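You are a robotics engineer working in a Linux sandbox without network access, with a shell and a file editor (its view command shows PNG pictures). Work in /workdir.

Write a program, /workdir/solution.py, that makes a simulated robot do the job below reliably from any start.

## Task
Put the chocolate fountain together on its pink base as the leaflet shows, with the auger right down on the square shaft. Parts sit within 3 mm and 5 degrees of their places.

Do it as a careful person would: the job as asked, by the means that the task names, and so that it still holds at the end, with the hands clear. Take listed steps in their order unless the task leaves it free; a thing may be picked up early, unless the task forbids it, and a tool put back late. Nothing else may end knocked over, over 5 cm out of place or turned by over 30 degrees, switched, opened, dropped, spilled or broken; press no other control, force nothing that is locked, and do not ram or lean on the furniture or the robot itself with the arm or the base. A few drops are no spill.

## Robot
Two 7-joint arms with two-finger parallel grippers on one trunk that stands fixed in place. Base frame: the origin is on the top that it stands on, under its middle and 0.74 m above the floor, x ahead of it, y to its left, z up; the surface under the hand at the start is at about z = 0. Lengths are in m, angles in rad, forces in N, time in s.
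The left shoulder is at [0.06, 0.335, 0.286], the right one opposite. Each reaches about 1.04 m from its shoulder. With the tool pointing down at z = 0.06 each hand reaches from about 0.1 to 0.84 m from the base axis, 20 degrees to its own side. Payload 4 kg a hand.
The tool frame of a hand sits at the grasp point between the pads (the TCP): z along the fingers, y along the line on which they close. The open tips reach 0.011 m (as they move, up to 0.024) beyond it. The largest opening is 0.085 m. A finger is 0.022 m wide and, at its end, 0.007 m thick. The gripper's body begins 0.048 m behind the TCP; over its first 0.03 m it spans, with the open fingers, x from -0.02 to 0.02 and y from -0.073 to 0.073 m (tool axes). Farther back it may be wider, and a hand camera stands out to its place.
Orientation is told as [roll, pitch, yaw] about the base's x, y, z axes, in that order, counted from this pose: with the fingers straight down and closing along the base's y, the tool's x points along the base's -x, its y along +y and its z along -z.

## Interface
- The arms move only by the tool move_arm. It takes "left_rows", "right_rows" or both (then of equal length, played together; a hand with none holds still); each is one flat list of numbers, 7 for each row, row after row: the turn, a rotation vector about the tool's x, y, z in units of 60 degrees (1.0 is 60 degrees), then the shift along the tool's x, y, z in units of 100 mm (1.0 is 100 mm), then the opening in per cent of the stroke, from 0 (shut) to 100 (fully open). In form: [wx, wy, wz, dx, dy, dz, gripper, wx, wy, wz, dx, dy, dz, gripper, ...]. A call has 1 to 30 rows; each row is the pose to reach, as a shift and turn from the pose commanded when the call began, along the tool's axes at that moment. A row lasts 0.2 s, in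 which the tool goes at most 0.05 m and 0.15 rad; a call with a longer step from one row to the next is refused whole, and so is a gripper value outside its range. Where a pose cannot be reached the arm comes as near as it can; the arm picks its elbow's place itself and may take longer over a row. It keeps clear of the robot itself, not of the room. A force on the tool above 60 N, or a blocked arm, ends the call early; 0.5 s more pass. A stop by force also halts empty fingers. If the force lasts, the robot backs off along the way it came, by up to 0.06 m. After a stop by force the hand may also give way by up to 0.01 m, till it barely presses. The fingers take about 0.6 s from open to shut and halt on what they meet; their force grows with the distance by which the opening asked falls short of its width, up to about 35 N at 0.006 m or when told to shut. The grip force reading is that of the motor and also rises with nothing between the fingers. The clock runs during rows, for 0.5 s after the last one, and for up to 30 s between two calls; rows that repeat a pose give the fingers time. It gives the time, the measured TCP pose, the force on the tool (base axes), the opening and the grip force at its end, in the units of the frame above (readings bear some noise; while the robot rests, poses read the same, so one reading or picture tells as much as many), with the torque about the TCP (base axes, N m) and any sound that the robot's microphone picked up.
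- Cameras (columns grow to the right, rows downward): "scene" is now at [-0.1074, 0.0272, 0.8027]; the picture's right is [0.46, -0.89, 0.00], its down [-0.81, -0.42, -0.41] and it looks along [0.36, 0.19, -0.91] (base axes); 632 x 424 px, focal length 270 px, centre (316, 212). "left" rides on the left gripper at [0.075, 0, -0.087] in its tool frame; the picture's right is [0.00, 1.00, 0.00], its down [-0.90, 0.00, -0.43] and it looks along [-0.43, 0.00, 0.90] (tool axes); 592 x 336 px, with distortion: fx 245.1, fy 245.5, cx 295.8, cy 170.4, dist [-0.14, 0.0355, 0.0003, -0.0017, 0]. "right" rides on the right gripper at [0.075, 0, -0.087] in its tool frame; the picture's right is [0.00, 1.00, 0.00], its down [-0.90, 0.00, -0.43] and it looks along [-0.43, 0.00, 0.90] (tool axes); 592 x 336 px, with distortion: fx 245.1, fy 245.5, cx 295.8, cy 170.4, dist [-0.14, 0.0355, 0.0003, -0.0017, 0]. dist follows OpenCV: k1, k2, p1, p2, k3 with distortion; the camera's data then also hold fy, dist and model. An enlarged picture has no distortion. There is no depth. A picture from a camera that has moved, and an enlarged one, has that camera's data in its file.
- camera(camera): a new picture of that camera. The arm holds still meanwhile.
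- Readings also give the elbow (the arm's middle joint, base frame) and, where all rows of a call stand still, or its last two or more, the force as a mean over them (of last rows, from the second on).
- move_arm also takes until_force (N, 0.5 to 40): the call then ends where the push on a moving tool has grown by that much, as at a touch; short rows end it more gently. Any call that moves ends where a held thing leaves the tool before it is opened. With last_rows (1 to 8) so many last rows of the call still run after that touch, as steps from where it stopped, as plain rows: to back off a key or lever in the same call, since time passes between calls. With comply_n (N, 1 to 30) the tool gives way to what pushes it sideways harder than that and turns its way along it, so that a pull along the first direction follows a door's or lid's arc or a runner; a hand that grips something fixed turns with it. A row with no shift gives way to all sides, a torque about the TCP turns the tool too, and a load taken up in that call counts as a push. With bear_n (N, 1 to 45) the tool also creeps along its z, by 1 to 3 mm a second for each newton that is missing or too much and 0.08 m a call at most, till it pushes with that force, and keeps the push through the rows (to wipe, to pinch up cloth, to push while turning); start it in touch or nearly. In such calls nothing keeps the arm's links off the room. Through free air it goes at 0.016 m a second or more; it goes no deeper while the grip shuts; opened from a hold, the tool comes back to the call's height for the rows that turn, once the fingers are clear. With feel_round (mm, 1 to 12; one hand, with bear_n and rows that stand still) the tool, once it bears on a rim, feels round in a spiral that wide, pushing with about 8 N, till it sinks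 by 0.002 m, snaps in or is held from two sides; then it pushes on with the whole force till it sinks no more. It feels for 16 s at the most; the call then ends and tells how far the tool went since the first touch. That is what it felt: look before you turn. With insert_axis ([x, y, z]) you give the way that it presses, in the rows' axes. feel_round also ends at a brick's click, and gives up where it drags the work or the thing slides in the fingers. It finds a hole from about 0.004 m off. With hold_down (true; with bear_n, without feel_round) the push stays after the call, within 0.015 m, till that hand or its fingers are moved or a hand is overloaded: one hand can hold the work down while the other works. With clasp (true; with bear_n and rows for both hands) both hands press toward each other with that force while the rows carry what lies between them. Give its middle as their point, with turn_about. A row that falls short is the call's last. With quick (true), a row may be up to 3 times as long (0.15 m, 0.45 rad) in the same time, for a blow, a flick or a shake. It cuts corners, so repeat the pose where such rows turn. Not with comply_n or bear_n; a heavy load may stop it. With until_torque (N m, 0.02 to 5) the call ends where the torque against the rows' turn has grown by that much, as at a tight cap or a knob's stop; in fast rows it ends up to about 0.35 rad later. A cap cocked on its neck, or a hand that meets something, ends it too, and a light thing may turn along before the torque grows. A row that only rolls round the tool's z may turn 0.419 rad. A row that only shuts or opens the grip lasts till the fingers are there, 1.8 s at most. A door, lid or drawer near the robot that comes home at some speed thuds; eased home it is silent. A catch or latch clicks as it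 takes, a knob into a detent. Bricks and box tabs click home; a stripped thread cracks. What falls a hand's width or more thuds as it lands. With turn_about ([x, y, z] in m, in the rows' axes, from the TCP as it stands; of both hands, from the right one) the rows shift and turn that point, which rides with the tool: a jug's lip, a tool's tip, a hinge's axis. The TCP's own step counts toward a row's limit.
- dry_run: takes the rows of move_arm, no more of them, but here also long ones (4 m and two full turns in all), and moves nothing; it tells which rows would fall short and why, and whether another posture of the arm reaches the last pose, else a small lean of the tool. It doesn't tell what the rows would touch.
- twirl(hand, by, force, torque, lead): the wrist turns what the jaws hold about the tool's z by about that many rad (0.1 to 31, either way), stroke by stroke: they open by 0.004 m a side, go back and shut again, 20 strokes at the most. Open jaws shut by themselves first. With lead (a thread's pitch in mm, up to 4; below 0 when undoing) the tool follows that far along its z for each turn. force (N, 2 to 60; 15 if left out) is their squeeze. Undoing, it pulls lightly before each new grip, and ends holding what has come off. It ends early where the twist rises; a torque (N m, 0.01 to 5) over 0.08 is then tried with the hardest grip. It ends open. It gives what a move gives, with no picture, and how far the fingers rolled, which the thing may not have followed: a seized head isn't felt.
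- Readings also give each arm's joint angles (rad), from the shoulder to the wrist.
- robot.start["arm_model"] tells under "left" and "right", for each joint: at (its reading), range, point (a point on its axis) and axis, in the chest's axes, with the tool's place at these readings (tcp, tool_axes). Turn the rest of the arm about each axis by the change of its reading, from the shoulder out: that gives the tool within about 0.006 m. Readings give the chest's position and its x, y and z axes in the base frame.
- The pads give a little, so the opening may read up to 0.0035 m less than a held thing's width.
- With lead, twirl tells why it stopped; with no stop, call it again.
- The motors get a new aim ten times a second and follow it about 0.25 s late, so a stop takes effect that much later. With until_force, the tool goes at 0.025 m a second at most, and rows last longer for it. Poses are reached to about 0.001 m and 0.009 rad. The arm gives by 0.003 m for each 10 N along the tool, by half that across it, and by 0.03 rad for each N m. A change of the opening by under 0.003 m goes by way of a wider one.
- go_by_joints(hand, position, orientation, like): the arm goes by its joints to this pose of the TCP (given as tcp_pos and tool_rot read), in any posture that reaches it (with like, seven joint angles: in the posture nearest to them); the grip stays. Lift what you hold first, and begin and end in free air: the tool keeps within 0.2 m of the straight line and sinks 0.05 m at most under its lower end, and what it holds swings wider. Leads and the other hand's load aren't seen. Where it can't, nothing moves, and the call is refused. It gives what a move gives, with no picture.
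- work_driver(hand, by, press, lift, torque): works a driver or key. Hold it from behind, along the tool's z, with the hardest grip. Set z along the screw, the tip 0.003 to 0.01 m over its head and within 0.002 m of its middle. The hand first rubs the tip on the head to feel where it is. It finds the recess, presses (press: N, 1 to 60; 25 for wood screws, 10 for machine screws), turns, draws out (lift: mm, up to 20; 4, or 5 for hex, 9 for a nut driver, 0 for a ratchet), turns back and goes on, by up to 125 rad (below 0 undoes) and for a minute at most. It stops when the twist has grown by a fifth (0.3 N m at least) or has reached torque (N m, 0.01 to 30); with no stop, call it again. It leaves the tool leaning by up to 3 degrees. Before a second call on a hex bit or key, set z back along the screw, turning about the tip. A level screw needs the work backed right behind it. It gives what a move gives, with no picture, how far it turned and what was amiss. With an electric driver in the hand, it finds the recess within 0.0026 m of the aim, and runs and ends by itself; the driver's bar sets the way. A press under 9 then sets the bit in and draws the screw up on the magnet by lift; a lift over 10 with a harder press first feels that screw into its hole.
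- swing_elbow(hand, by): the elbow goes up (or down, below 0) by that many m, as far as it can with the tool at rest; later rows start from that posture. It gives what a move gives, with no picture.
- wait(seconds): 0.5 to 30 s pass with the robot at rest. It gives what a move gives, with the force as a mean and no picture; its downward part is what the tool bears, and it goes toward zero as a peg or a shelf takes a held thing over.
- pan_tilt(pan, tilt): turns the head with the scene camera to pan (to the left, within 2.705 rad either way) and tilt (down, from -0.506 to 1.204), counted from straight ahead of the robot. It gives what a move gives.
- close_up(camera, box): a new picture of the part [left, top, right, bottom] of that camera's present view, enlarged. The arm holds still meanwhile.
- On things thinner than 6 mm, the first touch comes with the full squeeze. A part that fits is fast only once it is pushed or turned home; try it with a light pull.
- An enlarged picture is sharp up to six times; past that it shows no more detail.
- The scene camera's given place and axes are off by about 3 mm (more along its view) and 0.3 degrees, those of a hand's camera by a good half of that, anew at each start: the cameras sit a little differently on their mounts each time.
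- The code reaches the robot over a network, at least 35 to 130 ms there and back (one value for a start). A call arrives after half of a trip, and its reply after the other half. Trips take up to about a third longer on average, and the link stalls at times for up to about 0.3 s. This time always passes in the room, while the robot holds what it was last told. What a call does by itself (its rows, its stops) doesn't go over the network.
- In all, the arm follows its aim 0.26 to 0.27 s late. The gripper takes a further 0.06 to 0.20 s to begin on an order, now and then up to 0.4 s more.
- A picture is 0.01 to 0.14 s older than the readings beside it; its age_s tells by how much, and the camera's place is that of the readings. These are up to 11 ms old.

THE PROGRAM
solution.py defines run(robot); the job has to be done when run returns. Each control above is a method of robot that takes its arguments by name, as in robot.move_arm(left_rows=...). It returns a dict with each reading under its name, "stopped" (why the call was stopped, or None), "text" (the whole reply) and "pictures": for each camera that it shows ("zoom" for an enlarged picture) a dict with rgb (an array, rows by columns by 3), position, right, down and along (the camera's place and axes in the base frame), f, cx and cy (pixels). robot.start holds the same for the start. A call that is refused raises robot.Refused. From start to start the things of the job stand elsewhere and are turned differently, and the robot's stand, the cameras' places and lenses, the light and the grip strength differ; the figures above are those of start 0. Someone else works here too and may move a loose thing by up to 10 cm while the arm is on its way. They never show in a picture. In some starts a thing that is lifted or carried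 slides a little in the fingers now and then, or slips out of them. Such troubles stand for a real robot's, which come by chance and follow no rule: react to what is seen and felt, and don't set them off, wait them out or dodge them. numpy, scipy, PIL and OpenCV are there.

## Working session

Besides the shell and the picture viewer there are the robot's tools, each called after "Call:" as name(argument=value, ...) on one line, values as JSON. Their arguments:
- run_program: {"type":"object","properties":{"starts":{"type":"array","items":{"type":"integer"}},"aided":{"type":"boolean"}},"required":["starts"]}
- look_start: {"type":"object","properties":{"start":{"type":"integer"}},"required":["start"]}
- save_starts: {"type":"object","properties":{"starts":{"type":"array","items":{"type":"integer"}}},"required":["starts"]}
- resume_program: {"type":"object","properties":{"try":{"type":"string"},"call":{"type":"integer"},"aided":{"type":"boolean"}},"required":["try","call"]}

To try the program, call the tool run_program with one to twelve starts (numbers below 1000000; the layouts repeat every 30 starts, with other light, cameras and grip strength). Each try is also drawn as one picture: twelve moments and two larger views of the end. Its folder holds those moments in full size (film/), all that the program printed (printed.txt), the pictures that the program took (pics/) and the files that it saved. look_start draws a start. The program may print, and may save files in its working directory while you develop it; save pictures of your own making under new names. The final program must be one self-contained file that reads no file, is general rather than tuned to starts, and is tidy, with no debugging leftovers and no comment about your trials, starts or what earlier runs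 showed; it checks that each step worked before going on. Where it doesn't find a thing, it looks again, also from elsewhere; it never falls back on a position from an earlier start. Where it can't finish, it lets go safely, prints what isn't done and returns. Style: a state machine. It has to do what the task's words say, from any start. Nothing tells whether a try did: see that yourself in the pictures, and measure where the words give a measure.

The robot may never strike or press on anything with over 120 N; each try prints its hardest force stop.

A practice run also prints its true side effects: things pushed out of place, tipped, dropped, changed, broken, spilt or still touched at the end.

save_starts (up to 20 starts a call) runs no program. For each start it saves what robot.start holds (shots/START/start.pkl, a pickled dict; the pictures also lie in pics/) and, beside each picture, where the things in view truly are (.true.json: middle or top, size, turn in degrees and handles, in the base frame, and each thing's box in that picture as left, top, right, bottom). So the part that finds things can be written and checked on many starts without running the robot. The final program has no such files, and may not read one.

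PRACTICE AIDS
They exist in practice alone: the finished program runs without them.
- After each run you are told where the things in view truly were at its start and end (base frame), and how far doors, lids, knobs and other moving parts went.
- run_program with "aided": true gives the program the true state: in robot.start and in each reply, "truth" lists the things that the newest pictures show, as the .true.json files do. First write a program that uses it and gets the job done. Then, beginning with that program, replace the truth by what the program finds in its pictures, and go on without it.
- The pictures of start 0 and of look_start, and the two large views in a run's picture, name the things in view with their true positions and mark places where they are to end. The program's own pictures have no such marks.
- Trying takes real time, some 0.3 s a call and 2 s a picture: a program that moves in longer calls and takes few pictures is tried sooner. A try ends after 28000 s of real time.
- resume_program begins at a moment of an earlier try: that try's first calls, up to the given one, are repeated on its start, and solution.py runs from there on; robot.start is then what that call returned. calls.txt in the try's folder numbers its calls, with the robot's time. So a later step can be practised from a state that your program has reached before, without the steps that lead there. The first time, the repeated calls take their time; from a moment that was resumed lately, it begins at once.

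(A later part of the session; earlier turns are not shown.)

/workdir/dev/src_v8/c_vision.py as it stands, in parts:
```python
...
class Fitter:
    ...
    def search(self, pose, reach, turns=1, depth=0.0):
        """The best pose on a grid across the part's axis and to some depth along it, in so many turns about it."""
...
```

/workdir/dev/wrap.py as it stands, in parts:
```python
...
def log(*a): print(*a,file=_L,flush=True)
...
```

```bash
cd /workdir; cat dev/wrap.py; cat dev/ins.py; cat dev/tl.sh; grep -n "gauge\|standing" runs/038_start132/log.txt | head -60
```

```text
# ================= development wrapper
import pickle,time,traceback
np.set_printoptions(precision=2,suppress=True,linewidth=200)
_NAMES={'fountain base':BASE,'fountain basin':BASIN,'fountain auger':AUGER,'fountain tower':TOWER,'large fountain tier':LARGE,'middle fountain tier':MIDDLE,'small fountain tier':SMALL,'fountain crown':CROWN,'auger stabiliser':STABILISER}
_L=open('log.txt','w'); _T={}; _PICS=[]; _S=dict(calls=0,pics=0,job=None,state='',t0=time.process_time(),last=None)
def log(*a): print(*a,file=_L,flush=True)
def _p(T): return f"{T[:3,3]*1000} y{yaw_of(T)/DEG:.0f} l{lean_of(T)/DEG:.1f}"
def _tr(part):
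    t=_T.get(part); return '' if t is None else f"T{[round(v*1000) for v in t['centre']]} z{t['foot_top_z'][0]*1000:.0f} y{t['yaw']:.0f} l{t['tilt']}"
_call=Rig.call
Rig.force=lambda s,h:np.array(s.now[h+'_force'])
def _c(s,control,**k):
    _S['calls']+=1
    try: r=_call(s,control,**k)
    except Dropped: log(f"   #{_S['calls']} !! REAL DROP",_S['job'].part.name,_S['state'],_p(_S['job'].load())); _S['real']=_S.get('real',0)+1; raise
    except Exception as e: log('   REFUSED',control,str(e)[:200]); raise
    if r.get('pictures'): _S['pics']+=1; _S['last']=r['pictures'].get('zoom') or list(r['pictures'].values())[0]
    for t in r.get('truth') or []:
        if t['name'] in _NAMES:
            p=_NAMES[t['name']]; o=_T.get(p); j=_S['job']
            if o and np.linalg.norm(np.subtract(o['centre'],t['centre']))>.003 and (p is not STEPS[min(j.done,7)].part or _S['state'] in('approach','prepare','gauge','find','calibrate')): log('   !! MOVED',p.name,o['centre'],'->',t['centre'],t['tilt'])
            _T[p]=t
    if control in('move_arm','go_by_joints') and (r['stopped'] or VERBOSE and _S['state'] in VERBOSE or 'short' in r['text'] or 'sound' in r['text'] or 'thud' in r['text']):
        h=k.get('hand') or ('left' if 'left_rows' in k else 'right'); j=_S['job']
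        extra=[l for l in r['text'].split('\n') if not l.startswith(('left','right','time','chest','head'))]
        log(f"   #{_S['calls']} {control} {h} t{r['time']:.0f} F{s.force(h)} M{np.array(r[h+'_torque'])} o{s.opening(h)*1000:.1f}",_p(j.load()) if j.grasp is not None and h==j.hand else '',str(extra).replace("the force on the tool changed by as much as was asked; the commanded pose now lies on the row's line, as far along as the tool got",'TOUCH')[:260] if extra else '')
    return r
Rig.call=_c
_pi=Picture.__init__
def _pk(s,d,m): _pi(s,d,m); s.data=d; s.m=np.array(m)
Picture.__init__=_pk
def _keep(tag,part,fit,**more):
    d=fit.picture.data; j=_S['job']
    _PICS.append(dict(tag=tag,state=_S['state'],call=_S['calls'],part=part.name,pose=fit.pose,match=fit.match,mount=fit.picture.m,truth=_T.get(part),jpg=cv2.imencode('.png',d['rgb'])[1],data={k:v for k,v in d.items() if k!='rgb'},now={k:v for k,v in j.rig.now.items() if k not in('pictures','truth','text')},room={p.name:T for p,T in j.room.poses.items()},leaflet=j.room.leaflet,**more))
_ft=Eyes.fitter
def _f(s,camera,part,pose,reach):
    f=_ft(s,camera,part,pose,reach); _S['fitter']=(camera,part,pose); return f
Eyes.fitter=_f
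def _hook(name):
    fn=getattr(Eyes,name)
    def w(s,*a,**k):
        global tumbled
        fits=[]; rf=Fitter.standing; tb=tumbled
        def spy(f,*b,**c): fits.append((f.part,rf(f,*b,**c))); return fits[-1][1]
        def spy2(f,*b,**c): fits.append((f[0].part,tb(f,*b,**c))); return fits[-1][1]
        Fitter.standing=spy; tumbled=spy2
        try: o=fn(s,*a,**k)
        finally: Fitter.standing=rf; tumbled=tb
        if fits and not (name=='refit' and lean_of(a[2])<DEG and a[2][2,3]<.01):
            part,f=fits[-1][0],(o if isinstance(o,Fit) else max((x[1] for x in fits),key=lambda x:x.match))
            _keep(name,part,f,camera=a[0],args=[x for x in a if isinstance(x,(np.ndarray,float))])
            log(f"   [{len(_PICS)-1}] {name} {a[0]} {part.name} {'' if o is not None else 'NONE '}{'SLIDESEARCH ' if name=='held' and len(fits)>1 else ''}m{f.match:.2f} c{f.cover:.2f} dz{f.rise*1000:.1f}",_p(o if isinstance(o,np.ndarray) else f.pose),_tr(part))
        return o
    setattr(Eyes,name,w)
for _n in ('standing','held','refit'):
    if hasattr(Eyes,_n): _hook(_n)
_rum=Eyes.rummage
def _rm(s,lead,views):
    f=_rum(s,lead,views); ks=[]
    for pic,_ in views: _keep('rummage',lead.part,replace(f,picture=pic),lead=(lead.centre,lead.reach,lead.heights),camera=HANDS[int(lead.centre[1]<0)]); ks.append(len(_PICS)-1)
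    log(f"   {ks} rummage {lead.part.name} lead {lead.score:.2f} {lead.centre*1000} m{f.match:.2f} c{f.cover:.2f} mid {lead.part.middle(f.pose)*1000} l{lean_of(f.pose)/DEG:.0f}",_tr(lead.part)); return f
Eyes.rummage=_rm
_scn=Eyes.scan
def _sc(s,camera,tiles,*a):
    o=_scn(s,camera,tiles,*a); log('   scan',camera,'left:',[p.name for p in s.room.missing()],[f'{l.part.name} {l.score:.2f} {l.centre*1000}' for l in o]); return o
Eyes.scan=_sc
_sp=Eyes.stray_pink
def _spk(s):
    o=_sp(s); log(f'   stray pink {o*1e4:.2f} cm2'); return o
Eyes.stray_pink=_spk
_cal=Eyes.calibrate
def _cl(s,camera,fits):
    o=_cal(s,camera,fits); log('   cal',camera,len(fits),s.rig.mounts[camera]*1000,_p(o[0]),f'misfit {o[1]*1000:.2f}'); return o
Eyes.calibrate=_cl
VERBOSE=('insert','take','set_down','ease','remove')
def _state(name):
    fn=getattr(Job,name)
    def w(s,*a):
        _S['job']=s; _S['state']=name; part=STEPS[min(s.done,7)].part
        if name=='abandon': log('   GIVEUP',repr(a[0]),traceback.format_exc()[-600:])
        log(f"#{_S['calls']} t{s.rig.now['time']:.0f} cpu{time.process_time()-_S['t0']:.0f} {name} {part.name} {s.hand}")
        _SN[_S['calls']]=(name,_dump(s))
        o=fn(s,*a)
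        if name=='prepare' and o.__name__ in('gauge','approach'): log(f"   plan {s.part.name} {'ASIDE' if s.plan.errand.aside else ''} at{s.step.fingertip:.0f} slack{s.step.slack} {s.plan.hand} cost {s.plan.cost:.2f} tilt {180-lean_of(s.plan.grasp)/DEG:.0f}")
        if name in('bring','remove'): log('   nominal',_p(s.load()),'mid',s.step.part.middle(s.load())*1000,_tr(s.step.part),f'o{s.rig.opening(s.hand)*1000:.1f}')
        if name=='bring' and SNAP: s.rig.picture(s.hand)
        return o
    w.__name__=name; setattr(Job,name,w)
SNAP=False; _SN={}
import io
class _P(pickle.Pickler):
    def persistent_id(s,o): return o.name if isinstance(o,Part) else ('obj',type(o).__name__,dict(o.__dict__)) if isinstance(o,(Plan,Errand,Step)) else None
def _dump(j):
    b=io.BytesIO(); _P(b).dump(dict(job={k:v for k,v in j.__dict__.items() if k not in('rig','room','planner','eyes')},room=j.room.__dict__,grips=j.rig.grips,mounts=j.rig.mounts,scene={k:v for k,v in j.rig.wholes['scene'].items() if k!='rgb'})); return b.getvalue()
_src=[n for n in Job.__dict__]
for _n in _src[_src.index('survey'):]:
    if callable(getattr(Job,_n)) and not _n.startswith('_') and _n not in('errands',): _state(_n)
_run=run
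def run(robot):
    try: _run(robot)
    except Exception: log(traceback.format_exc()); print('CRASH',traceback.format_exc().strip().split('\n')[-1][:150])
    j=_S['job']; print('done',j.done,'real',_S.get('real',0),'inj',_S.get('inj',0))
    log('END',_S['calls'],'calls',_S['pics'],'pics cpu',time.process_time()-_S['t0'])
    pickle.dump(dict(pics=_PICS,snaps=_SN,start={k:v for k,v in robot.start.items()}),open('log.pkl','wb'))
import glob,re,sys
for f in sorted(glob.glob(f'/workdir/runs/{sys.argv[1]}_*/log.txt')):
    L=open(f).read().split('\n'); st=[(i,l) for i,l in enumerate(L) if l.startswith('#')]
    out=[]
    for (i,a),(j,b) in zip(st,st[1:]):
        s,n=a.split()[3],b.split()[3]
        if s=='insert':
            k=sum('TOUCH' in l for l in L[i:j]); out.append(f"{a.split()[4][:3]}{k}{'' if n=='release' else '>'+n}")
        if s=='verify':
            k=sum('] standing' in l for l in L[i:j])
            if k>1 or n!='prepare': out.append(f"(v{k}{'' if n=='prepare' else '!'})")
        if s in('approach','gauge','take','bring','align','remove','set_down') and n in('prepare','find','review','recover','remove') and (s,n) not in(('take','remove'),('set_down','prepare')): out.append(f'[{s}>{n}]')
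        if s=='set_down': out.append('SET')
        if s=='search': out.append('S')
    print(f.split('/')[3][4:],' '.join(out), L[-2][-30:] if L[-2].startswith('END') else '')
# tl.sh RUN FROM-PATTERN N
awk "/$2/{f=1} f{print}" /workdir/runs/$1/log.txt | grep -v "NONE m0.[012]" | grep -v "^   #.*move_arm" | cut -c1-${4:-175} | head -$3
3:   [0] standing scene crown m0.55 c1.00 dz3.2 [199.56 361.5    0.08] y118 l0.0 T[194, 358, 14] z0 y-105 l0
4:   [1] standing scene small tier m0.76 c1.00 dz1.8 [ 462.08 -375.15    0.06] y-58 l0.0 T[459, -377, 15] z0 y-7 l0
5:   [2] standing scene stabiliser m0.68 c1.00 dz2.8 [411.52 -45.26   0.08] y-49 l0.0 T[407, -48, 17] z0 y11 l0
6:   [3] standing scene base m0.74 c1.00 dz0.5 [ 246.6  -102.64    0.01] y-9 l0.0 T[243, -105, 42] z0 y-94 l0
7:   [4] standing scene large tier m0.76 c1.00 dz3.7 [ 293.32 -266.41    0.1 ] y25 l0.0 T[290, -269, 18] z0 y-94 l0
8:   [5] standing scene auger m0.48 c1.00 dz0.1 [157.86 253.25   0.  ] y-88 l0.0 T[153, 250, 83] z0 y-118 l0
9:   [6] standing scene tower m0.52 c1.00 dz-1.5 [408.2  254.39  -0.05] y-26 l0.0 T[403, 251, 78] z0 y-70 l0
10:   [7] standing scene basin m0.74 c1.00 dz3.8 [278.82 110.77   0.09] y-86 l0.0 T[274, 108, 18] z0 y94 l0
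11:   [8] standing scene middle tier NONE m0.24 c0.97 dz0.0 [194.82 358.66  -2.82] y122 l0.0 T[163, -432, 16] z0 y-105 l0
12:   [9] standing scene tower NONE m0.23 c1.00 dz0.0 [435.58 269.03  -1.48] y161 l0.0 T[403, 251, 78] z0 y-70 l0
13:   [10] standing scene tower NONE m0.16 c1.00 dz0.0 [155.26 305.57   2.78] y-179 l0.0 T[403, 251, 78] z0 y-70 l0
14:   [11] standing scene auger NONE m0.16 c1.00 dz0.0 [432.93 263.91   0.06] y-94 l0.0 T[153, 250, 83] z0 y-118 l0
15:   [12] standing scene crown NONE m0.22 c1.00 dz0.0 [432.9  265.87  -0.  ] y91 l0.0 T[194, 358, 14] z0 y-105 l0
16:   [13] standing scene middle tier NONE m0.20 c1.00 dz0.0 [501.67 299.44  -0.  ] y-73 l0.0 T[163, -432, 16] z0 y-105 l0
17:   [14] standing scene auger NONE m0.22 c1.00 dz0.0 [137.41 231.5   -0.05] y-35 l0.0 T[153, 250, 83] z0 y-118 l0
18:   [15] standing scene tower NONE m0.27 c1.00 dz0.0 [386.65 241.74   0.02] y91 l0.0 T[403, 251, 78] z0 y-70 l0
19:   [16] standing scene auger NONE m0.13 c0.95 dz0.0 [  19.45 -307.34   -0.01] y117 l0.0 T[153, 250, 83] z0 y-118 l0
20:   [17] standing scene crown NONE m0.13 c1.00 dz0.0 [501.91 298.55  -2.84] y-47 l0.0 T[194, 358, 14] z0 y-105 l0
21:   [18] standing scene auger NONE m0.27 c1.00 dz0.0 [168.2  264.4    0.04] y-174 l0.0 T[153, 250, 83] z0 y-118 l0
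22:   [19] standing scene auger NONE m0.13 c0.88 dz0.0 [ 189.19 -136.      0.01] y-76 l0.0 T[153, 250, 83] z0 y-118 l0
23:   [20] standing scene crown NONE m0.26 c1.00 dz0.0 [184.52 343.7    2.76] y-4 l0.0 T[194, 358, 14] z0 y-105 l0
24:   [21] standing scene auger NONE m0.13 c0.97 dz0.0 [ 231.5  -265.26    0.02] y-63 l0.0 T[153, 250, 83] z0 y-118 l0
25:   [22] standing scene auger NONE m0.13 c0.99 dz0.0 [ 266.12 -204.1     0.03] y-75 l0.0 T[153, 250, 83] z0 y-118 l0
26:   [23] standing scene auger NONE m0.08 c1.00 dz0.0 [ 157.44 -363.24   -0.01] y-28 l0.0 T[153, 250, 83] z0 y-118 l0
27:   [24] standing scene crown NONE m0.20 c1.00 dz0.0 [461.68 282.28  -2.81] y134 l0.0 T[194, 358, 14] z0 y-105 l0
28:   [25] standing scene auger NONE m0.12 c0.95 dz0.0 [268.52  40.02  -0.02] y13 l0.0 T[153, 250, 83] z0 y-118 l0
29:   [26] standing scene auger NONE m0.06 c0.84 dz0.0 [ 531.18 -274.98    0.01] y157 l0.0 T[153, 250, 83] z0 y-118 l0
30:   [27] standing scene middle tier NONE m0.19 c1.00 dz0.0 [426.7  263.87  -0.  ] y141 l0.0 T[163, -432, 16] z0 y-105 l0
31:   [28] standing scene crown NONE m0.23 c0.66 dz0.0 [  40.37 -298.51    0.  ] y52 l0.0 T[194, 358, 14] z0 y-105 l0
33:   [29] standing left crown m0.99 c1.00 dz3.2 [192.81 357.26   0.15] y118 l0.0 T[194, 358, 14] z0 y-105 l0
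34:   [30] standing left tower m0.68 c1.00 dz-1.6 [400.59 250.86  -0.08] y19 l0.0 T[403, 251, 78] z0 y-70 l0
35:   [31] standing left auger m0.69 c1.00 dz0.2 [151.99 249.18   0.01] y-116 l0.0 T[153, 250, 83] z0 y-118 l0
37:   [32] standing right middle tier m0.62 c0.87 dz2.3 [ 162.3  -434.61    0.06] y38 l0.0 T[163, -432, 16] z0 y-105 l0
41:   [33] standing left base m0.76 c1.00 dz-0.7 [ 243.26 -104.95   -0.  ] y-3 l0.0 T[243, -105, 42] z0 y-94 l0
42:   [34] standing left base m0.70 c1.00 dz-1.2 [ 240.8  -105.73   -0.01] y-3 l0.0 T[243, -105, 42] z0 y-94 l0
43:   [35] standing left base m0.73 c1.00 dz-1.2 [ 241.67 -103.72   -0.01] y-4 l0.0 T[243, -105, 42] z0 y-94 l0
44:   [36] standing left base m0.77 c1.00 dz-1.0 [ 242.39 -106.22   -0.01] y-6 l0.0 T[243, -105, 42] z0 y-94 l0
48:   [37] standing right base m0.72 c1.00 dz-2.6 [ 242.84 -103.44   -0.06] y-3 l0.0 T[243, -105, 42] z0 y-94 l0
49:   [38] standing right base m0.91 c1.00 dz-2.7 [ 241.92 -106.52   -0.06] y-1 l0.0 T[243, -105, 42] z0 y-94 l0
50:   [39] standing right base m0.80 c1.00 dz-2.3 [ 241.06 -104.9    -0.05] y-4 l0.0 T[243, -105, 42] z0 y-94 l0
51:   [40] standing right base m0.91 c0.95 dz-2.7 [ 243.74 -104.56   -0.06] y84 l0.0 T[243, -105, 42] z0 y-94 l0
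55:#81 t151 cpu25 gauge basin right
56:   [41] standing right base m0.92 c0.94 dz0.1 [ 242.25 -105.11    0.  ] y85 l0.0 T[243, -105, 42] z0 y-94 l0
60:   [42] standing right basin NONE m0.07 c0.97 dz0.0 [287.67 100.57   2.97] y-86 l0.0 T[343, 73, 18] z0 y93 l0
63:   [43] standing scene basin m0.78 c1.00 dz4.3 [348.89  69.58   0.11] y-177 l0.0 T[349, 70, 18] z0 y93 l0
67:#97 t177 cpu30 gauge basin left
68:   [44] standing left base m0.77 c1.00 dz0.2 [ 241.59 -105.32    0.  ] y-3 l0.0 T[243, -105, 42] z0 y-94 l0
70:   [45] standing left basin m0.86 c1.00 dz1.2 [347.62  69.85   0.14] y-177 l0.0 T[349, 70, 18] z0 y93 l0
71:   [46] standing left basin m0.77 c0.94 dz0.8 [347.87  69.8    0.16] y-176 l0.0 T[349, 70, 18] z0 y93 l0
73:   [47] standing scene base m0.69 c1.00 dz1.4 [ 241.8  -105.29    0.03] y84 l0.0 T[243, -105, 42] z0 y-94 l0
88:   [49] standing left basin m0.78 c0.97 dz0.7 [ 242.43 -104.68   56.42] y177 l0.0 T[243, -105, 74] z56 y87 l0
91:#120 t230 cpu39 gauge auger right
92:   [50] standing right basin m0.78 c0.96 dz0.7 [ 242.73 -104.71   56.42] y178 l0.0 T[243, -105, 74] z56 y87 l0
94:   [51] standing right auger m0.75 c1.00 dz1.6 [152.82 249.91   0.02] y-147 l0.0 T[153, 250, 83] z0 y-118 l0
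95:   [52] standing right auger m0.90 c1.00 dz2.8 [152.77 250.05   0.07] y-118 l0.0 T[153, 250, 83] z0 y-118 l0
97:   [53] standing scene basin m0.72 c1.00 dz2.7 [ 242.21 -104.9    56.48] y177 l0.0 T[243, -105, 74] z56 y87 l0
103:   [54] standing scene basin m0.69 c1.00 dz2.8 [ 242.23 -104.9    56.49] y177 l0.0 T[243, -105, 74] z56 y87 l0
105:   [55] standing scene auger m0.51 c1.00 dz0.1 [291.82 125.72   0.  ] y-118 l0.0 T[293, 125, 83] z0 y-115 l0
106:   [56] standing scene auger NONE m0.12 c0.99 dz0.0 [ 221.32 -262.52    0.01] y159 l0.0 T[293, 125, 83] z0 y-115 l0
107:   [57] standing scene auger NONE m0.09 c0.93 dz0.0 [  17.09 -311.1    -0.02] y157 l0.0 T[293, 125, 83] z0 y-115 l0
```

```bash
cd /workdir; cat > dev/ga.py <<'E'
import glob,re,sys,numpy as np
rows=[]
for f in sorted(glob.glob('/workdir/runs/03[2-9]_*/log.txt')+glob.glob('/workdir/runs/04*/log.txt')):
    L=open(f).read().split('\n')
    for i,l in enumerate(L):
        if l.startswith('#') and l.split()[3]=='gauge':
            for m in L[i+1:i+6]:
                if m.startswith('#'): break
                g=re.search(r'standing (\w+) ([a-z ]+?) (NONE )?m([\d.]+) c([\d.]+) dz([-\d.]+) \[\s*([-\d.]+)\s+([-\d.]+)\s+([-\d.]+)\s*\].*T\[(-?\d+), (-?\d+)',m)
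                if g:
                    e=np.hypot(float(g[7])-int(g[10]),float(g[8])-int(g[11]))
                    rows.append((e,g[2],g[3],float(g[4]),float(g[5]),float(g[6]),f.split('/')[3],m.split()[0]))
                    break
print(len(rows))
for r in sorted(rows,reverse=True)[:25]: print(r)
for p in('base','basin','tower','crown'):
    e=np.array([(r[0],r[3]) for r in rows if r[1]==p and not r[2]]); print(p,len(e),np.percentile(e[:,0],[50,90,99]).round(2),np.percentile(e[:,1],[1,10,50]).round(2))
E
python dev/ga.py; sed -n '/class Fit/,/^def tumbled/p' src/c_vision.py
```

```text
418
(np.float64(6.676114139227999), 'tower', None, 0.42, 0.44, -2.9, '038_start132', '[124]')
(np.float64(5.612067355262206), 'tower', None, 0.55, 1.0, 2.6, '034_start98', '[64]')
(np.float64(2.3888281646028893), 'tower', None, 0.7, 0.45, 2.0, '034_start104', '[69]')
(np.float64(2.2574321695236033), 'tower', None, 0.64, 0.42, -0.5, '034_start104', '[62]')
(np.float64(2.2486440358580495), 'tower', None, 0.71, 0.5, 2.8, '032_start74', '[81]')
(np.float64(2.2078043391568953), 'tower', None, 0.6, 0.59, 0.6, '038_start129', '[114]')
(np.float64(2.1911184358678537), 'tower', None, 0.71, 0.52, 0.6, '035_start125', '[65]')
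(np.float64(2.126593520163165), 'basin', None, 0.79, 0.81, 0.8, '032_start74', '[49]')
(np.float64(2.080096151623744), 'basin', None, 0.78, 0.81, 0.7, '035_start126', '[49]')
(np.float64(2.048828933805838), 'tower', None, 0.64, 0.66, 0.7, '035_start125', '[51]')
(np.float64(2.00638979263752), 'basin', None, 0.75, 1.0, 0.8, '034_start99', '[44]')
(np.float64(2.0033971149025764), 'tower', None, 0.9, 0.42, 0.8, '035_start123', '[103]')
(np.float64(1.9782062582046671), 'tower', None, 0.66, 0.6, 0.5, '034_start96', '[62]')
(np.float64(1.9625493624365016), 'basin', None, 0.89, 0.81, 1.0, '034_start96', '[46]')
(np.float64(1.9524343778985285), 'tower', None, 0.73, 0.66, -1.2, '032_start73', '[61]')
(np.float64(1.8962067397833937), 'tower', None, 0.74, 0.51, 0.3, '035_start127', '[84]')
(np.float64(1.8962067397833937), 'tower', None, 0.65, 0.43, -0.3, '038_start132', '[103]')
(np.float64(1.8614241859393519), 'base', None, 0.8, 1.0, 0.2, '035_start126', '[34]')
(np.float64(1.8413310403075303), 'tower', None, 0.64, 0.59, 1.3, '034_start99', '[65]')
(np.float64(1.8320753259623301), 'tower', None, 0.74, 0.42, 0.1, '034_start96', '[69]')
(np.float64(1.8283325736856524), 'tower', None, 0.48, 0.59, 0.4, '038_start128', '[93]')
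(np.float64(1.8173882359033855), 'crown', None, 0.84, 1.0, 2.8, '034_start104', '[76]')
(np.float64(1.8047160441465766), 'tower', None, 0.94, 0.34, -0.3, '034_start96', '[76]')
(np.float64(1.7993609976877984), 'tower', None, 0.68, 0.49, 0.2, '038_start132', '[117]')
(np.float64(1.7749647883831523), 'tower', None, 0.74, 0.98, 0.1, '038_start129', '[107]')
base 52 [0.76 1.29 1.68] [0.7  0.73 0.84]
basin 107 [0.96 1.49 2.08] [0.64 0.69 0.78]
tower 215 [0.95 1.72 2.37] [0.47 0.57 0.71]
crown 44 [0.87 1.65 1.76] [0.72 0.75 0.82]
class Fit:
    """A part's pose in a picture, and the edge points (in the part's frame) that bear it out."""
    picture: Picture
    pose: np.ndarray
    match: float = 0.0       # the share of its edges that the picture shows
    weakest: float = 0.0     # that share in the direction in which it is least
    cover: float = 0.0       # the share of its edges that is in view
    points: np.ndarray = None
    normals: np.ndarray = None
    pixels: np.ndarray = None
    rise: float = 0.0

    def sound(self):
        return self.match > 0.36 and self.cover > 0.25

    def worth(self):
        """The match, discounted where it rests on one straight edge or little of the part is in view."""
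        return min(self.match, 1.5 * self.weakest) * min(1.0, self.cover / 0.6) ** 0.5

    def misses(self, pose):
        return ((self.picture.project(carry(pose, self.points)) - self.pixels) * self.normals).sum(-1)


class Fitter:
    """Fits one part to one picture. hidden(points, eye) tells what other things cover."""

    def __init__(self, picture, part, pose, hidden):
        self.picture, self.part, self.hidden = picture, part, hidden
        self.grain = picture.grain(part.middle(pose))
        self.edges = Edges(picture, self.grain / (0.5 * MM), 0.7)

    def outline(self, pose, step):
        """The visible edge points, their normals in the picture, which are ribs, and the share in view."""
        points, ways, ribbed = self.part.edges(local(pose, self.picture.eye)[0], step)
        placed = carry(pose, points)
        seen = self.picture.shows(placed) & ~self.hidden(placed, self.picture.eye)
        return points[seen], self.picture.trace(pose, points[seen], ways[seen])[1], ribbed[seen], seen.mean()

    def best_of(self, pose, changes, ribs_only=False):
        """Of the poses pose @ changes, the one whose edges agree best with the picture, and its score."""
        points, normals, ribbed, _ = self.outline(pose, max(2 * MM, self.part.radius / 12) if not ribs_only else MM)
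        if ribs_only:
            points, normals = points[ribbed], normals[ribbed]
        pixels = self.picture.project(carry(pose @ changes, points))
        scores = self.edges.agreement(pixels, normals).sum(-1) / (len(points) + 10)
        return scores.max(), pose @ changes[scores.argmax()]

    def search(self, pose, reach, turns=1, depth=0.0):
        """The best pose on a grid across the part's axis and to some depth along it, in so many turns about it."""
        step = max(0.7 * MM, self.grain)
        across, along = (np.arange(-(span // size), span // size + 1) * size
                         for span, size in ((reach, step), (depth, 2 * step)))
        shifts = upright(*(v.ravel() for v in np.meshgrid(across, across, along)))
        tries = [self.best_of(pose @ upright(0, 0, 0, k * self.part.period / turns), shifts) for k in range(turns)]
        return max(tries, key=lambda found: found[0])[1]

    def search_turn(self, pose, turns=30):
        tries = [self.best_of(pose @ upright(0, 0, 0, yaw), np.eye(4)[None], True)
                 for yaw in np.arange(turns) * self.part.period / turns]
        return max(tries, key=lambda found: found[0])[1]

    def edge_offsets(self, pixels, normals, reach):
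        """How far along each normal the likeliest edge lies (pixels), and whether there is one."""
        span = int(reach * 1.5) + 2
        ticks = np.arange(-span - 1, span + 2.0)
        strip = sum(self.picture.sample(self.picture.tones, pixels[:, None] + ticks[:, None] * normals[:, None]
                                        + side * normals[:, None, ::-1] * (1, -1)) for side in (-1.5, 0, 1.5)) / 3
        slope = np.sqrt(((strip[:, 2:] - strip[:, :-2]) ** 2).mean(-1)) / 2
        before, here, after = slope[:, :-2], slope[:, 1:-1], slope[:, 2:]
        peak = (here > before) & (here >= after) & (here > 0.012) & (here > 0.2 * slope.max(1, keepdims=True))
        offset = ticks[2:-2] + 0.5 * (after - before) / np.maximum(2 * here - before - after, 1e-6)
        merit = peak * here / (here + 0.03) * np.exp(-0.5 * (offset / reach) ** 2)
        choice = np.arange(len(pixels)), merit.argmax(1)
        return offset[choice], merit[choice] > 0.02

    def lay_out(self, pose, ribs):
        self.points, self.normals, self.ribbed, self.cover = self.outline(pose, max(MM, 2 * self.grain))
        self.used = ~self.ribbed | ribs
        return self.used.sum() >= 20

    def pull(self, poses, reach):
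        """For each laid-out point at the first pose: its edge's offset, how the other poses move it, its reach."""
        reach = max(reach / self.grain, 1.0)
        pixels = self.picture.project(carry(poses, self.points))
        offsets, found = self.edge_offsets(pixels[0], self.normals, reach)
        moves = ((pixels[1:] - pixels[0]) * self.normals).sum(-1).T
        return offsets[found & self.used], moves[found & self.used], np.full((found & self.used).sum(), reach)

    def judge(self, pose):
        pixels = self.picture.project(carry(pose, self.points))
        offsets, found = self.edge_offsets(pixels, self.normals, max(0.3 * MM / self.grain, 1.0))
        good = found & (abs(offsets) < max(0.35 * MM / self.grain, 0.8))
        sure, kept = good * np.clip(self.edges.agreement(pixels, self.normals) * 3, 0, 1), good & self.used
        sure, doubled = sure[self.used], (self.normals[self.used] @ (1, 1j)) ** 2
        weakest = (sure.sum() - abs(sure @ doubled)) / (len(sure) - abs(doubled.sum()) + 1)
        return Fit(self.picture, pose, sure.mean(), weakest, self.cover,
                   self.points[kept], self.normals[kept], (pixels + offsets[:, None] * self.normals)[kept])

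    def standing(self, pose, reach):
        """Fits the part as standing on the plane of the pose, within reach of it."""
        slim = self.part in SLIM
        found = self.search(pose, reach, 6 if slim else 1)
        found = self.search(found, 0.002, 12 if slim else 1, 0.003 * (self.part is not AUGER))
        fit = refine([self], found, (0.01, 0.01, 0.001, 0, 0, 0.5 * slim), slim)
        if fit.sound() and self.part.ribs and not slim:
            ribbed = refine([self], self.search_turn(fit.pose), (0, 0, 0, 0, 0, 0.1), True)
            fit.points = carry(np.linalg.inv(ribbed.pose) @ fit.pose, fit.points)
            fit.pose = ribbed.pose
        if fit.sound():
            sight = carry(fit.pose, fit.points).mean(0) - self.picture.eye
            fit.rise = (fit.pose - pose)[:3, 3] @ pose[:3, 2]
            steep = sight @ pose[:3, 2]
            fit.pose = shifted(fit.pose, -fit.rise * sight * steep / (steep ** 2 + 0.02 * sight @ sight))
        return fit


def refine(fitters, pose, slack, ribs, reaches=(1.2, 1.0, 0.7, 0.5, 0.4, 0.3)):
    """Draws a part's model onto the edges of some pictures. slack: how freely it shifts and turns about its middle."""
    slack, change, half = np.array(slack, float), np.zeros(6), upright(0, 0, fitters[0].part.height / 2)
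    free = np.flatnonzero(slack)
    stiffness, nudges = np.diag(slack[free] ** -2.0), np.vstack([np.zeros(6), 1e-5 * np.eye(6)[free]])

    def changed(change):
        return pose @ half @ frame(change[..., :3], turn(change[..., 3:])) @ np.linalg.inv(half)

    for index, reach in enumerate(reaches):
        if index % 3 == 0:
            seeing = [fitter for fitter in fitters if fitter.lay_out(changed(change), ribs)]
            if not seeing:
                return Fit(fitters[0].picture, pose)
        pulls = [fitter.pull(changed(change + nudges), reach * MM) for fitter in seeing]
        offsets, moves, widths = map(np.concatenate, zip(*pulls))
        slopes, step = moves / 1e-5, np.zeros(len(free))
        for _ in range(4):
            weights = 0.25 / (1 + (2 * (offsets - slopes @ step) / widths) ** 2) ** 2
            step = np.linalg.solve(slopes.T * weights @ slopes + stiffness,
                                   slopes.T @ (weights * offsets) - stiffness @ change[free])
        change[free] += step
    fits = [fitter.judge(changed(change)) for fitter in seeing]
    covers = [fit.cover for fit in fits]
    match, weakest = np.average([(fit.match, fit.weakest) for fit in fits], 0, covers)
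    return replace(fits[0], match=match, weakest=weakest, cover=sum(covers) / len(fitters))


def tumbled(fitters, pose, shift, swing):
```

```bash
cd /workdir; grep -B8 -A45 "^   \[124\]" runs/038_start132/log.txt | cut -c1-190; echo ------; grep -B8 -A14 "^   \[64\]" runs/034_start98/log.txt | cut -c1-190; ls -la runs/038_start132 runs/034_start98
```

```text
   #430 move_arm left t880 F[ 0.1 -0.3 -0.5] M[-0.04  0.01 -0.02] o41.6 [ 241.99 -105.02  190.46] y-37 l0.2 
   #431 move_arm left t885 F[-0.8  0.6  0.9] M[ 0.02  0.05 -0.01] o41.6 [ 241.48 -105.02  172.06] y-37 l0.2 ["stopped in row 19 (left hand): TOUCH"]
#431 t885 cpu147 release small tier left
#433 t888 cpu147 verify small tier left
   [123] standing left small tier m0.89 c0.52 dz0.6 [ 241.6  -103.99  172.51] y-37 l0.0 T[243, -104, 187] z172 y-94 l0
#434 t888 cpu147 prepare small tier left
   plan crown  at12 slack30 right cost 4.03 tilt 32
#435 t888 cpu149 gauge crown right
   [124] standing right tower m0.42 c0.44 dz-2.9 [239.13 -98.56  59.63] y170 l0.0 T[243, -104, 138] z60 y-91 l0
#440 t901 cpu151 approach crown right
   [125] standing right crown m0.94 c1.00 dz3.5 [193.33 358.4    0.06] y118 l0.0 T[194, 358, 14] z0 y-105 l0
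   [126] standing right crown m0.91 c1.00 dz2.7 [193.43 358.1    0.11] y118 l0.0 T[194, 358, 14] z0 y-105 l0
#448 t915 cpu151 take crown right
   [127] standing scene basin m0.87 c0.47 dz2.3 [ 242.   -105.28   56.51] y178 l0.0 T[243, -105, 74] z56 y87 l0
   #450 move_arm right t918 F[ 0.3 -0.8  0. ] M[-0.02  0.04  0.02] o55.3 [193.96 357.7    0.71] y118 l0.1 
   INJECT flip crown
#450 t918 cpu152 remove crown right
   #451 move_arm right t922 F[-0.4 -0.1 -1.4] M[0.01 0.01 0.03] o55.3 [193.56 357.79 100.21] y118 l0.1 
   [128] held right crown SLIDESEARCH m0.88 c0.99 dz1.8 [192.8  358.02 100.25] y118 l0.1 T[193, 358, 114] z100 y-104 l0
   #453 go_by_joints right t930 F[ 0.9  0.3 -0.9] M[ 0.02  0.03 -0.01] o55.3 [330.02  80.07  50.05] y143 l0.2 
   nominal [330.02  80.07  50.05] y143 l0.2 mid [330.02  80.12  64.05] T[331, 80, 63] z49 y-80 l0 o55.3
#453 t930 cpu156 set_down crown right
   [129] held right crown SLIDESEARCH m0.76 c1.00 dz1.5 [330.21  80.46  50.07] y143 l0.2 T[331, 80, 63] z49 y-80 l0
   #455 move_arm right t932 F[-0.8  0.3 -0.6] M[-0.01  0.03  0.  ] o55.3 [330.11  81.32  14.57] y143 l0.1 
   #456 move_arm right t936 F[-0.2  0.3 -0.2] M[0.03 0.04 0.  ] o55.3 [330.41  80.52   0.97] y143 l0.1 ["stopped in row 14 (right hand): TOUCH"]
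   #457 move_arm right t937 F[ 0.   0.4 -0.9] M[-0.03  0.01  0.01] o85.1 [330.41  80.52   0.97] y143 l0.1 
   #458 move_arm right t939 F[-0.7 -0.8  0.1] M[-0.01 -0.01  0.01] o85.1 [378.72  75.99  78.57] y143 l0.0 
   [130] standing right crown m0.95 c1.00 dz3.5 [330.08  80.52   0.07] y0 l0.0 T[331, 80, 14] z0 y-80 l0
#459 t939 cpu156 prepare crown right
   plan crown  at12 slack30 right cost 3.90 tilt 2
#460 t939 cpu158 gauge crown right
   [131] standing right tower m0.96 c0.26 dz0.2 [ 241.94 -104.45   59.63] y170 l0.0 T[243, -104, 138] z60 y-91 l0
#462 t944 cpu159 approach crown right
   [132] standing right crown m0.86 c1.00 dz3.0 [330.26  81.01   0.14] y0 l0.0 T[331, 80, 14] z0 y-80 l0
   [133] standing right crown m0.86 c1.00 dz2.1 [329.88  80.78   0.19] y0 l0.0 T[331, 80, 14] z0 y-80 l0
#469 t960 cpu160 take crown right
   [134] standing scene basin m0.90 c0.57 dz2.2 [ 242.05 -105.31   56.51] y177 l0.0 T[243, -105, 74] z56 y87 l0
   #471 move_arm right t963 F[-0.1 -0.4  0.2] M[0.02 0.02 0.02] o54.8 [330.5   80.61   0.69] y0 l0.1 
#471 t963 cpu161 bring crown right
   nominal [ 240.51 -105.5   264.49] y-4 l0.3 mid [ 240.47 -105.56  278.49] T[240, -106, 278] z264 y-85 l0 o54.8
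#473 t973 cpu161 align crown right
   [135] held right crown SLIDESEARCH m0.73 c1.00 dz0.9 [ 239.64 -104.76  264.52] y-4 l0.3 T[240, -106, 278] z264 y-85 l0
   [136] standing scene basin m0.89 c0.57 dz2.2 [ 241.95 -105.31   56.51] y177 l0.0 T[243, -105, 74] z56 y87 l0
#475 t973 cpu162 insert crown right
   #476 move_arm right t975 F[-0.2 -0.7  0. ] M[ 0.01  0.02 -0.01] o54.8 [ 243.04 -104.46  264.42] y-4 l0.3 
   #477 move_arm right t976 F[-0.6 -0.1  0.7] M[-0.02  0.01  0.01] o54.8 [ 242.84 -104.36  264.42] y-4 l0.3 
   #478 move_arm right t977 F[0.1 0.7 0.2] M[ 0.    0.01 -0.01] o54.8 [ 241.74 -105.46  264.52] y-4 l0.3 
   #479 move_arm right t981 F[ 0.9 -0.5 -0.9] M[0.01 0.01 0.02] o54.8 [ 241.54 -105.86  242.62] y-4 l0.3 
   #480 move_arm right t982 F[-0.3  0.1  0.1] M[0.01 0.   0.03] o54.8 [ 242.43 -104.78  242.12] y-4 l0.2 
   #481 move_arm right t987 F[-0.4 -0.1 -0.5] M[-0.05 -0.01 -0.03] o54.8 [ 242.13 -105.08  219.82] y-4 l0.2 
   #482 move_arm right t990 F[0.1 0.2 0. ] M[ 0.02  0.02 -0.05] o54.8 [ 242.44 -103.86  205.72] y-4 l0.3 ["stopped in row 15 (right hand): TOUCH"]
#482 t990 cpu162 release crown right
#484 t994 cpu162 verify crown right
   [137] standing right crown m0.88 c1.00 dz3.1 [ 242.46 -104.8   205.07] y-4 l0.0 T[243, -105, 219] z205 y-85 l0
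------
   #210 move_arm left t517 F[-0.2 -0.2 -0.2] M[-0.01  0.01 -0.01] o52.2 [262.62 203.77 100.33] y33 l0.1 ["stopped in row 20 (left hand): TOUCH"]
#210 t517 cpu122 release large tier left
#212 t520 cpu122 verify large tier left
   [62] standing left large tier m0.42 c0.64 dz-3.2 [264.6  204.94  99.92] y33 l0.0 T[263, 202, 118] z100 y-11 l0
   [63] standing left large tier m0.38 c0.63 dz-1.2 [261.89 201.57  99.97] y33 l0.0 T[263, 202, 118] z100 y-11 l0
#219 t535 cpu123 prepare large tier left
   plan middle tier  at22 slack30 right cost 4.22 tilt 57
#220 t535 cpu126 gauge middle tier right
   [64] standing right tower m0.55 c1.00 dz2.6 [258.72 198.37  59.76] y-31 l0.0 T[263, 202, 138] z60 y40 l0
#227 t554 cpu128 approach middle tier right
   [65] standing right middle tier m0.86 c1.00 dz1.0 [ 200.5  -104.47    0.08] y-86 l0.0 T[199, -105, 16] z0 y-79 l0
   [66] standing right middle tier m0.77 c1.00 dz0.9 [ 200.05 -104.67    0.1 ] y-86 l0.0 T[199, -105, 16] z0 y-79 l0
#237 t575 cpu129 take middle tier right
   [67] standing scene basin m0.86 c0.62 dz2.1 [264.01 203.84  56.49] y153 l0.0 T[264, 202, 74] z56 y-116 l0
   #239 move_arm right t579 F[-0.4 -0.4 -1. ] M[-0.01 -0.03  0.02] o47.1 [ 200.71 -104.62    0.21] y-87 l0.0 
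#239 t579 cpu131 bring middle tier right
   nominal [262.24 200.58 266.85] y-97 l0.4 mid [262.15 200.64 282.85] T[261, 201, 283] z266 y-90 l0 o47.1
#241 t589 cpu133 align middle tier right
   [68] held right middle tier SLIDESEARCH m0.74 c0.98 dz0.5 [262.23 201.26 266.86] y-97 l0.4 T[261, 201, 282] z266 y-90 l0
   [69] standing scene basin m0.85 c0.60 dz2.2 [264.   203.83  56.49] y153 l0.0 T[264, 202, 74] z56 y-116 l0
#243 t589 cpu135 insert middle tier right
   #244 move_arm right t593 F[ 0.2  0.3 -0.8] M[ 0.   -0.01  0.02] o47.1 [257.92 198.7  267.49] y-97 l0.2 
   #245 move_arm right t594 F[ 0.2 -0.2 -0.9] M[0.01 0.01 0.  ] o47.1 [257.97 198.89 267.2 ] y-97 l0.1 
runs/034_start98:
total 29168
drwxr-xr-x   2 agent agent     4096 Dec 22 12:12 .
drwxr-xr-x 160 agent agent     4096 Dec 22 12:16 ..
-rw-r--r--   1 agent agent     9787 Jan  1  1970 calls.txt
-rw-r--r--   1 agent agent  1258720 Jan  1  1970 film.png
-rw-r--r--   1 agent agent 28421615 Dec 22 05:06 log.pkl
-rw-r--r--   1 agent agent    37491 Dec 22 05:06 log.txt
-rw-r--r--   1 agent agent       46 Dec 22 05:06 printed.txt
-rw-r--r--   1 agent agent   118276 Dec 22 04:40 solution.py

runs/038_start132:
total 39320
drwxr-xr-x   4 agent agent     4096 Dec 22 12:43 .
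drwxr-xr-x 160 agent agent     4096 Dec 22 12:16 ..
-rw-r--r--   1 agent agent    10970 Jan  1  1970 calls.txt
drwxr-xr-x   2 agent agent     4096 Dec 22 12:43 film
-rw-r--r--   1 agent agent  1207288 Jan  1  1970 film.png
-rw-r--r--   1 agent agent 38834778 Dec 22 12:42 log.pkl
-rw-r--r--   1 agent agent    35837 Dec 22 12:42 log.txt
drwxr-xr-x   2 agent agent    20480 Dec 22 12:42 pics
-rw-r--r--   1 agent agent       46 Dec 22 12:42 printed.txt
-rw-r--r--   1 agent agent   124695 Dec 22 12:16 solution.py
```

```bash
cd /workdir; grep -A50 "^   \[69\]" runs/034_start98/log.txt | cut -c1-190 | head -50; cd dev; cat show.py; python show.py 034_start98 500 2 62 63 64 57; cp ../pics/a.png ../pics/b.png; python show.py 038_start132 500 2 124 131
```

```text
   [69] standing scene basin m0.85 c0.60 dz2.2 [264.   203.83  56.49] y153 l0.0 T[264, 202, 74] z56 y-116 l0
#243 t589 cpu135 insert middle tier right
   #244 move_arm right t593 F[ 0.2  0.3 -0.8] M[ 0.   -0.01  0.02] o47.1 [257.92 198.7  267.49] y-97 l0.2 
   #245 move_arm right t594 F[ 0.2 -0.2 -0.9] M[0.01 0.01 0.  ] o47.1 [257.97 198.89 267.2 ] y-97 l0.1 
   #246 move_arm right t594 F[ 0.4 -0.1  0.2] M[-0.04  0.02  0.  ] o47.1 [258.97 199.39 267.  ] y-97 l0.1 
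   #247 move_arm right t599 F[0.3 0.8 0.2] M[ 0.05  0.01 -0.02] o47.1 [258.27 199.79 243.7 ] y-97 l0.1 
   #248 move_arm right t600 F[ 0.6 -0.3 -0.9] M[ 0.01  0.01 -0.01] o47.1 [259.8  198.44 244.  ] y-97 l0.1 
   #249 move_arm right t601 F[ 0.7 -0.5 -1. ] M[ 0.   -0.01  0.02] o47.1 [258.46 198.58 243.3 ] y-97 l0.1 
   #250 move_arm right t602 F[0.  0.1 0.5] M[ 0.01  0.   -0.02] o47.1 [258.57 198.49 243.4 ] y-97 l0.1 
   #251 move_arm right t607 F[-0.6  0.4  0. ] M[-0.02 -0.01  0.  ] o47.1 [260.07 198.19 215.5 ] y-97 l0.1 
   #252 move_arm right t608 F[-0.3  0.5 -1.2] M[ 0.   -0.03  0.  ] o47.1 [258.47 199.49 215.2 ] y-97 l0.1 
   #253 move_arm right t608 F[-0.5  0.2 -1.2] M[0. 0. 0.] o47.1 [259.87 199.19 215.  ] y-97 l0.1 
   #254 move_arm right t609 F[ 0.5 -0.7 -1. ] M[-0.01 -0.02  0.  ] o47.1 [259.67 198.29 214.8 ] y-97 l0.1 
   #255 move_arm right t614 F[-0.3  0.4  0.4] M[ 0.03 -0.04 -0.03] o47.1 [258.36 198.35 196.19] y-97 l0.2 ["stopped in row 21 (right hand): TOUCH"]
   #256 move_arm right t615 F[0.1 0.9 0.2] M[-0.01 -0.02  0.01] o47.1 [258.19 197.36 199.44] y-97 l0.6 
   #257 move_arm right t616 F[-0.5 -0.5 -0.7] M[ 0.   -0.02 -0.03] o47.1 [259.08 199.44 199.54] y-97 l0.6 
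   #258 move_arm right t617 F[ 0.2 -0.5 -1.3] M[-0.01  0.03 -0.02] o47.1 [259.19 198.35 199.34] y-97 l0.6 
   #259 move_arm right t619 F[0.9 0.6 0.7] M[ 0.01 -0.03  0.  ] o47.1 [259.2  198.66 196.28] y-97 l0.3 ["stopped in row 7 (right hand): TOUCH"]
   #260 move_arm right t620 F[ 0.3 -0.6 -0.5] M[ 0.    0.   -0.01] o47.1 [259.83 197.25 200.46] y-97 l0.4 
   #261 move_arm right t620 F[ 0.1  0.7 -0.3] M[ 0.02 -0.02  0.04] o47.1 [260.53 200.86 200.56] y-97 l0.4 
   #262 move_arm right t621 F[-0.5 -0.2 -0.3] M[ 0.03 -0.02  0.04] o47.1 [260.7  198.19 200.57] y-97 l0.3 
   #263 move_arm right t623 F[ 0.2 -0.3  0.2] M[ 0.03 -0.01 -0.01] o47.1 [260.43 197.94 196.17] y-97 l0.3 ["stopped in row 8 (right hand): TOUCH"]
   #264 move_arm right t624 F[-0.4 -0.5 -0.5] M[-0.02  0.02 -0.03] o47.1 [260.53 197.76 199.16] y-97 l0.4 
   #265 move_arm right t625 F[-0.5  0.3 -0.4] M[-0.01  0.02  0.  ] o47.1 [259.23 199.96 200.26] y-97 l0.4 
   #266 move_arm right t626 F[-0.2  0.8 -1.6] M[ 0.05 -0.01 -0.01] o47.1 [260.43 199.96 200.06] y-97 l0.4 
   #267 move_arm right t628 F[-0.3 -0.8  1.1] M[ 0.04 -0.03  0.  ] o47.1 [260.33 200.06 195.86] y-97 l0.4 ["stopped in row 6 (right hand): TOUCH"]
   #268 move_arm right t629 F[ 1.   0.  -0.8] M[ 0.02 -0.02 -0.01] o47.1 [261.43 199.86 200.36] y-97 l0.4 
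   #269 move_arm right t630 F[ 0.7 -0.7 -0.2] M[0.01 0.03 0.  ] o47.1 [257.83 200.16 200.16] y-97 l0.4 
   #270 move_arm right t632 F[ 0.  -0.4  1.1] M[0.03 0.02 0.  ] o47.1 [257.59 200.25 195.88] y-97 l0.3 ["stopped in row 7 (right hand): TOUCH"]
   #271 move_arm right t632 F[ 0.2  0.1 -0.1] M[ 0.   -0.01 -0.03] o47.1 [257.83 199.86 199.86] y-97 l0.4 
   #272 move_arm right t633 F[ 0.1 -0.2 -1.2] M[ 0.03  0.04 -0.03] o47.1 [256.64 199.87 200.76] y-97 l0.4 
   #273 move_arm right t634 F[-0.9 -0.3 -0.3] M[0.01 0.   0.  ] o47.1 [258.93 198.96 200.56] y-97 l0.4 
   #274 move_arm right t635 F[ 0.   0.1 -0.3] M[-0.02 -0.01 -0.03] o47.1 [257.53 197.76 200.86] y-97 l0.4 
   #275 move_arm right t637 F[-0.2 -1.5  0.3] M[0.03 0.   0.  ] o47.1 [258.2  198.26 196.08] y-97 l0.3 ["stopped in row 7 (right hand): TOUCH"]
   #276 move_arm right t638 F[-0.5 -0.7 -0.4] M[-0.02  0.01 -0.01] o47.1 [257.93 198.16 200.26] y-97 l0.4 
   #277 move_arm right t639 F[-0.3 -0.8 -0.5] M[0.   0.02 0.03] o47.1 [258.03 196.96 200.76] y-97 l0.4 
   #278 move_arm right t641 F[-0.4  0.6  1.1] M[ 0.   -0.04  0.02] o47.1 [258.11 197.53 195.98] y-97 l0.5 ["stopped in row 7 (right hand): TOUCH"]
   #279 move_arm right t642 F[-0.3 -0.1 -0.9] M[-0.01  0.03 -0.03] o47.1 [257.84 196.83 199.93] y-97 l0.6 
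   #280 move_arm right t643 F[ 0.  -0.4 -0.7] M[ 0.01 -0.04 -0.02] o47.1 [259.44 197.73 200.13] y-97 l0.6 
   #281 move_arm right t645 F[0.7 0.  0.2] M[0.05 0.   0.02] o47.1 [259.73 197.79 196.04] y-97 l0.6 ["stopped in row 7 (right hand): TOUCH"]
   #282 move_arm right t646 F[0.1 0.6 0.4] M[0.05 0.   0.  ] o47.1 [260.35 197.03 199.83] y-97 l0.6 
   #283 move_arm right t646 F[ 0.3  0.3 -0.2] M[-0.01  0.    0.  ] o47.1 [262.24 198.8  200.84] y-97 l0.6 
   #284 move_arm right t651 F[-0.2  0.  -0.5] M[-0.04  0.01  0.03] o47.1 [262.24 199.2  178.34] y-97 l0.6 
   #285 move_arm right t654 F[-0.2 -0.1  1. ] M[ 0.05 -0.01  0.  ] o47.1 [262.29 199.72 168.87] y-97 l0.4 ["stopped in row 11 (right hand): TOUCH"]
   #286 move_arm right t655 F[-0.6 -0.2 -0.3] M[-0.02  0.   -0.02] o47.1 [262.29 199.45 171.76] y-97 l0.4 
   #287 move_arm right t656 F[ 0.2  0.1 -1.2] M[ 0.   -0.02  0.  ] o47.1 [261.22 200.8  172.66] y-97 l0.5 
   #288 move_arm right t658 F[ 0.8 -0.2  0.2] M[ 0.09 -0.01 -0.02] o47.1 [261.12 200.9  168.96] y-97 l0.5 ["stopped in row 7 (right hand): TOUCH"]
   #289 move_arm right t659 F[-0.4  0.4 -0.8] M[ 0.    0.   -0.01] o47.1 [261.12 200.9  173.56] y-97 l0.5 
   #290 move_arm right t660 F[ 0.  -0.2 -1.5] M[0.02 0.01 0.02] o47.1 [260.19 201.95 173.06] y-97 l0.4 
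   #291 move_arm right t662 F[ 0.3 -0.2  0.6] M[ 0.02 -0.04  0.03] o47.1 [260.42 202.1  169.06] y-97 l0.5 ["stopped in row 7 (right hand): TOUCH"]
from vlib import *
L=loadlog(sys.argv[1]); show(L,[int(v) for v in sys.argv[4:]],int(sys.argv[2]),cols=int(sys.argv[3]))
```

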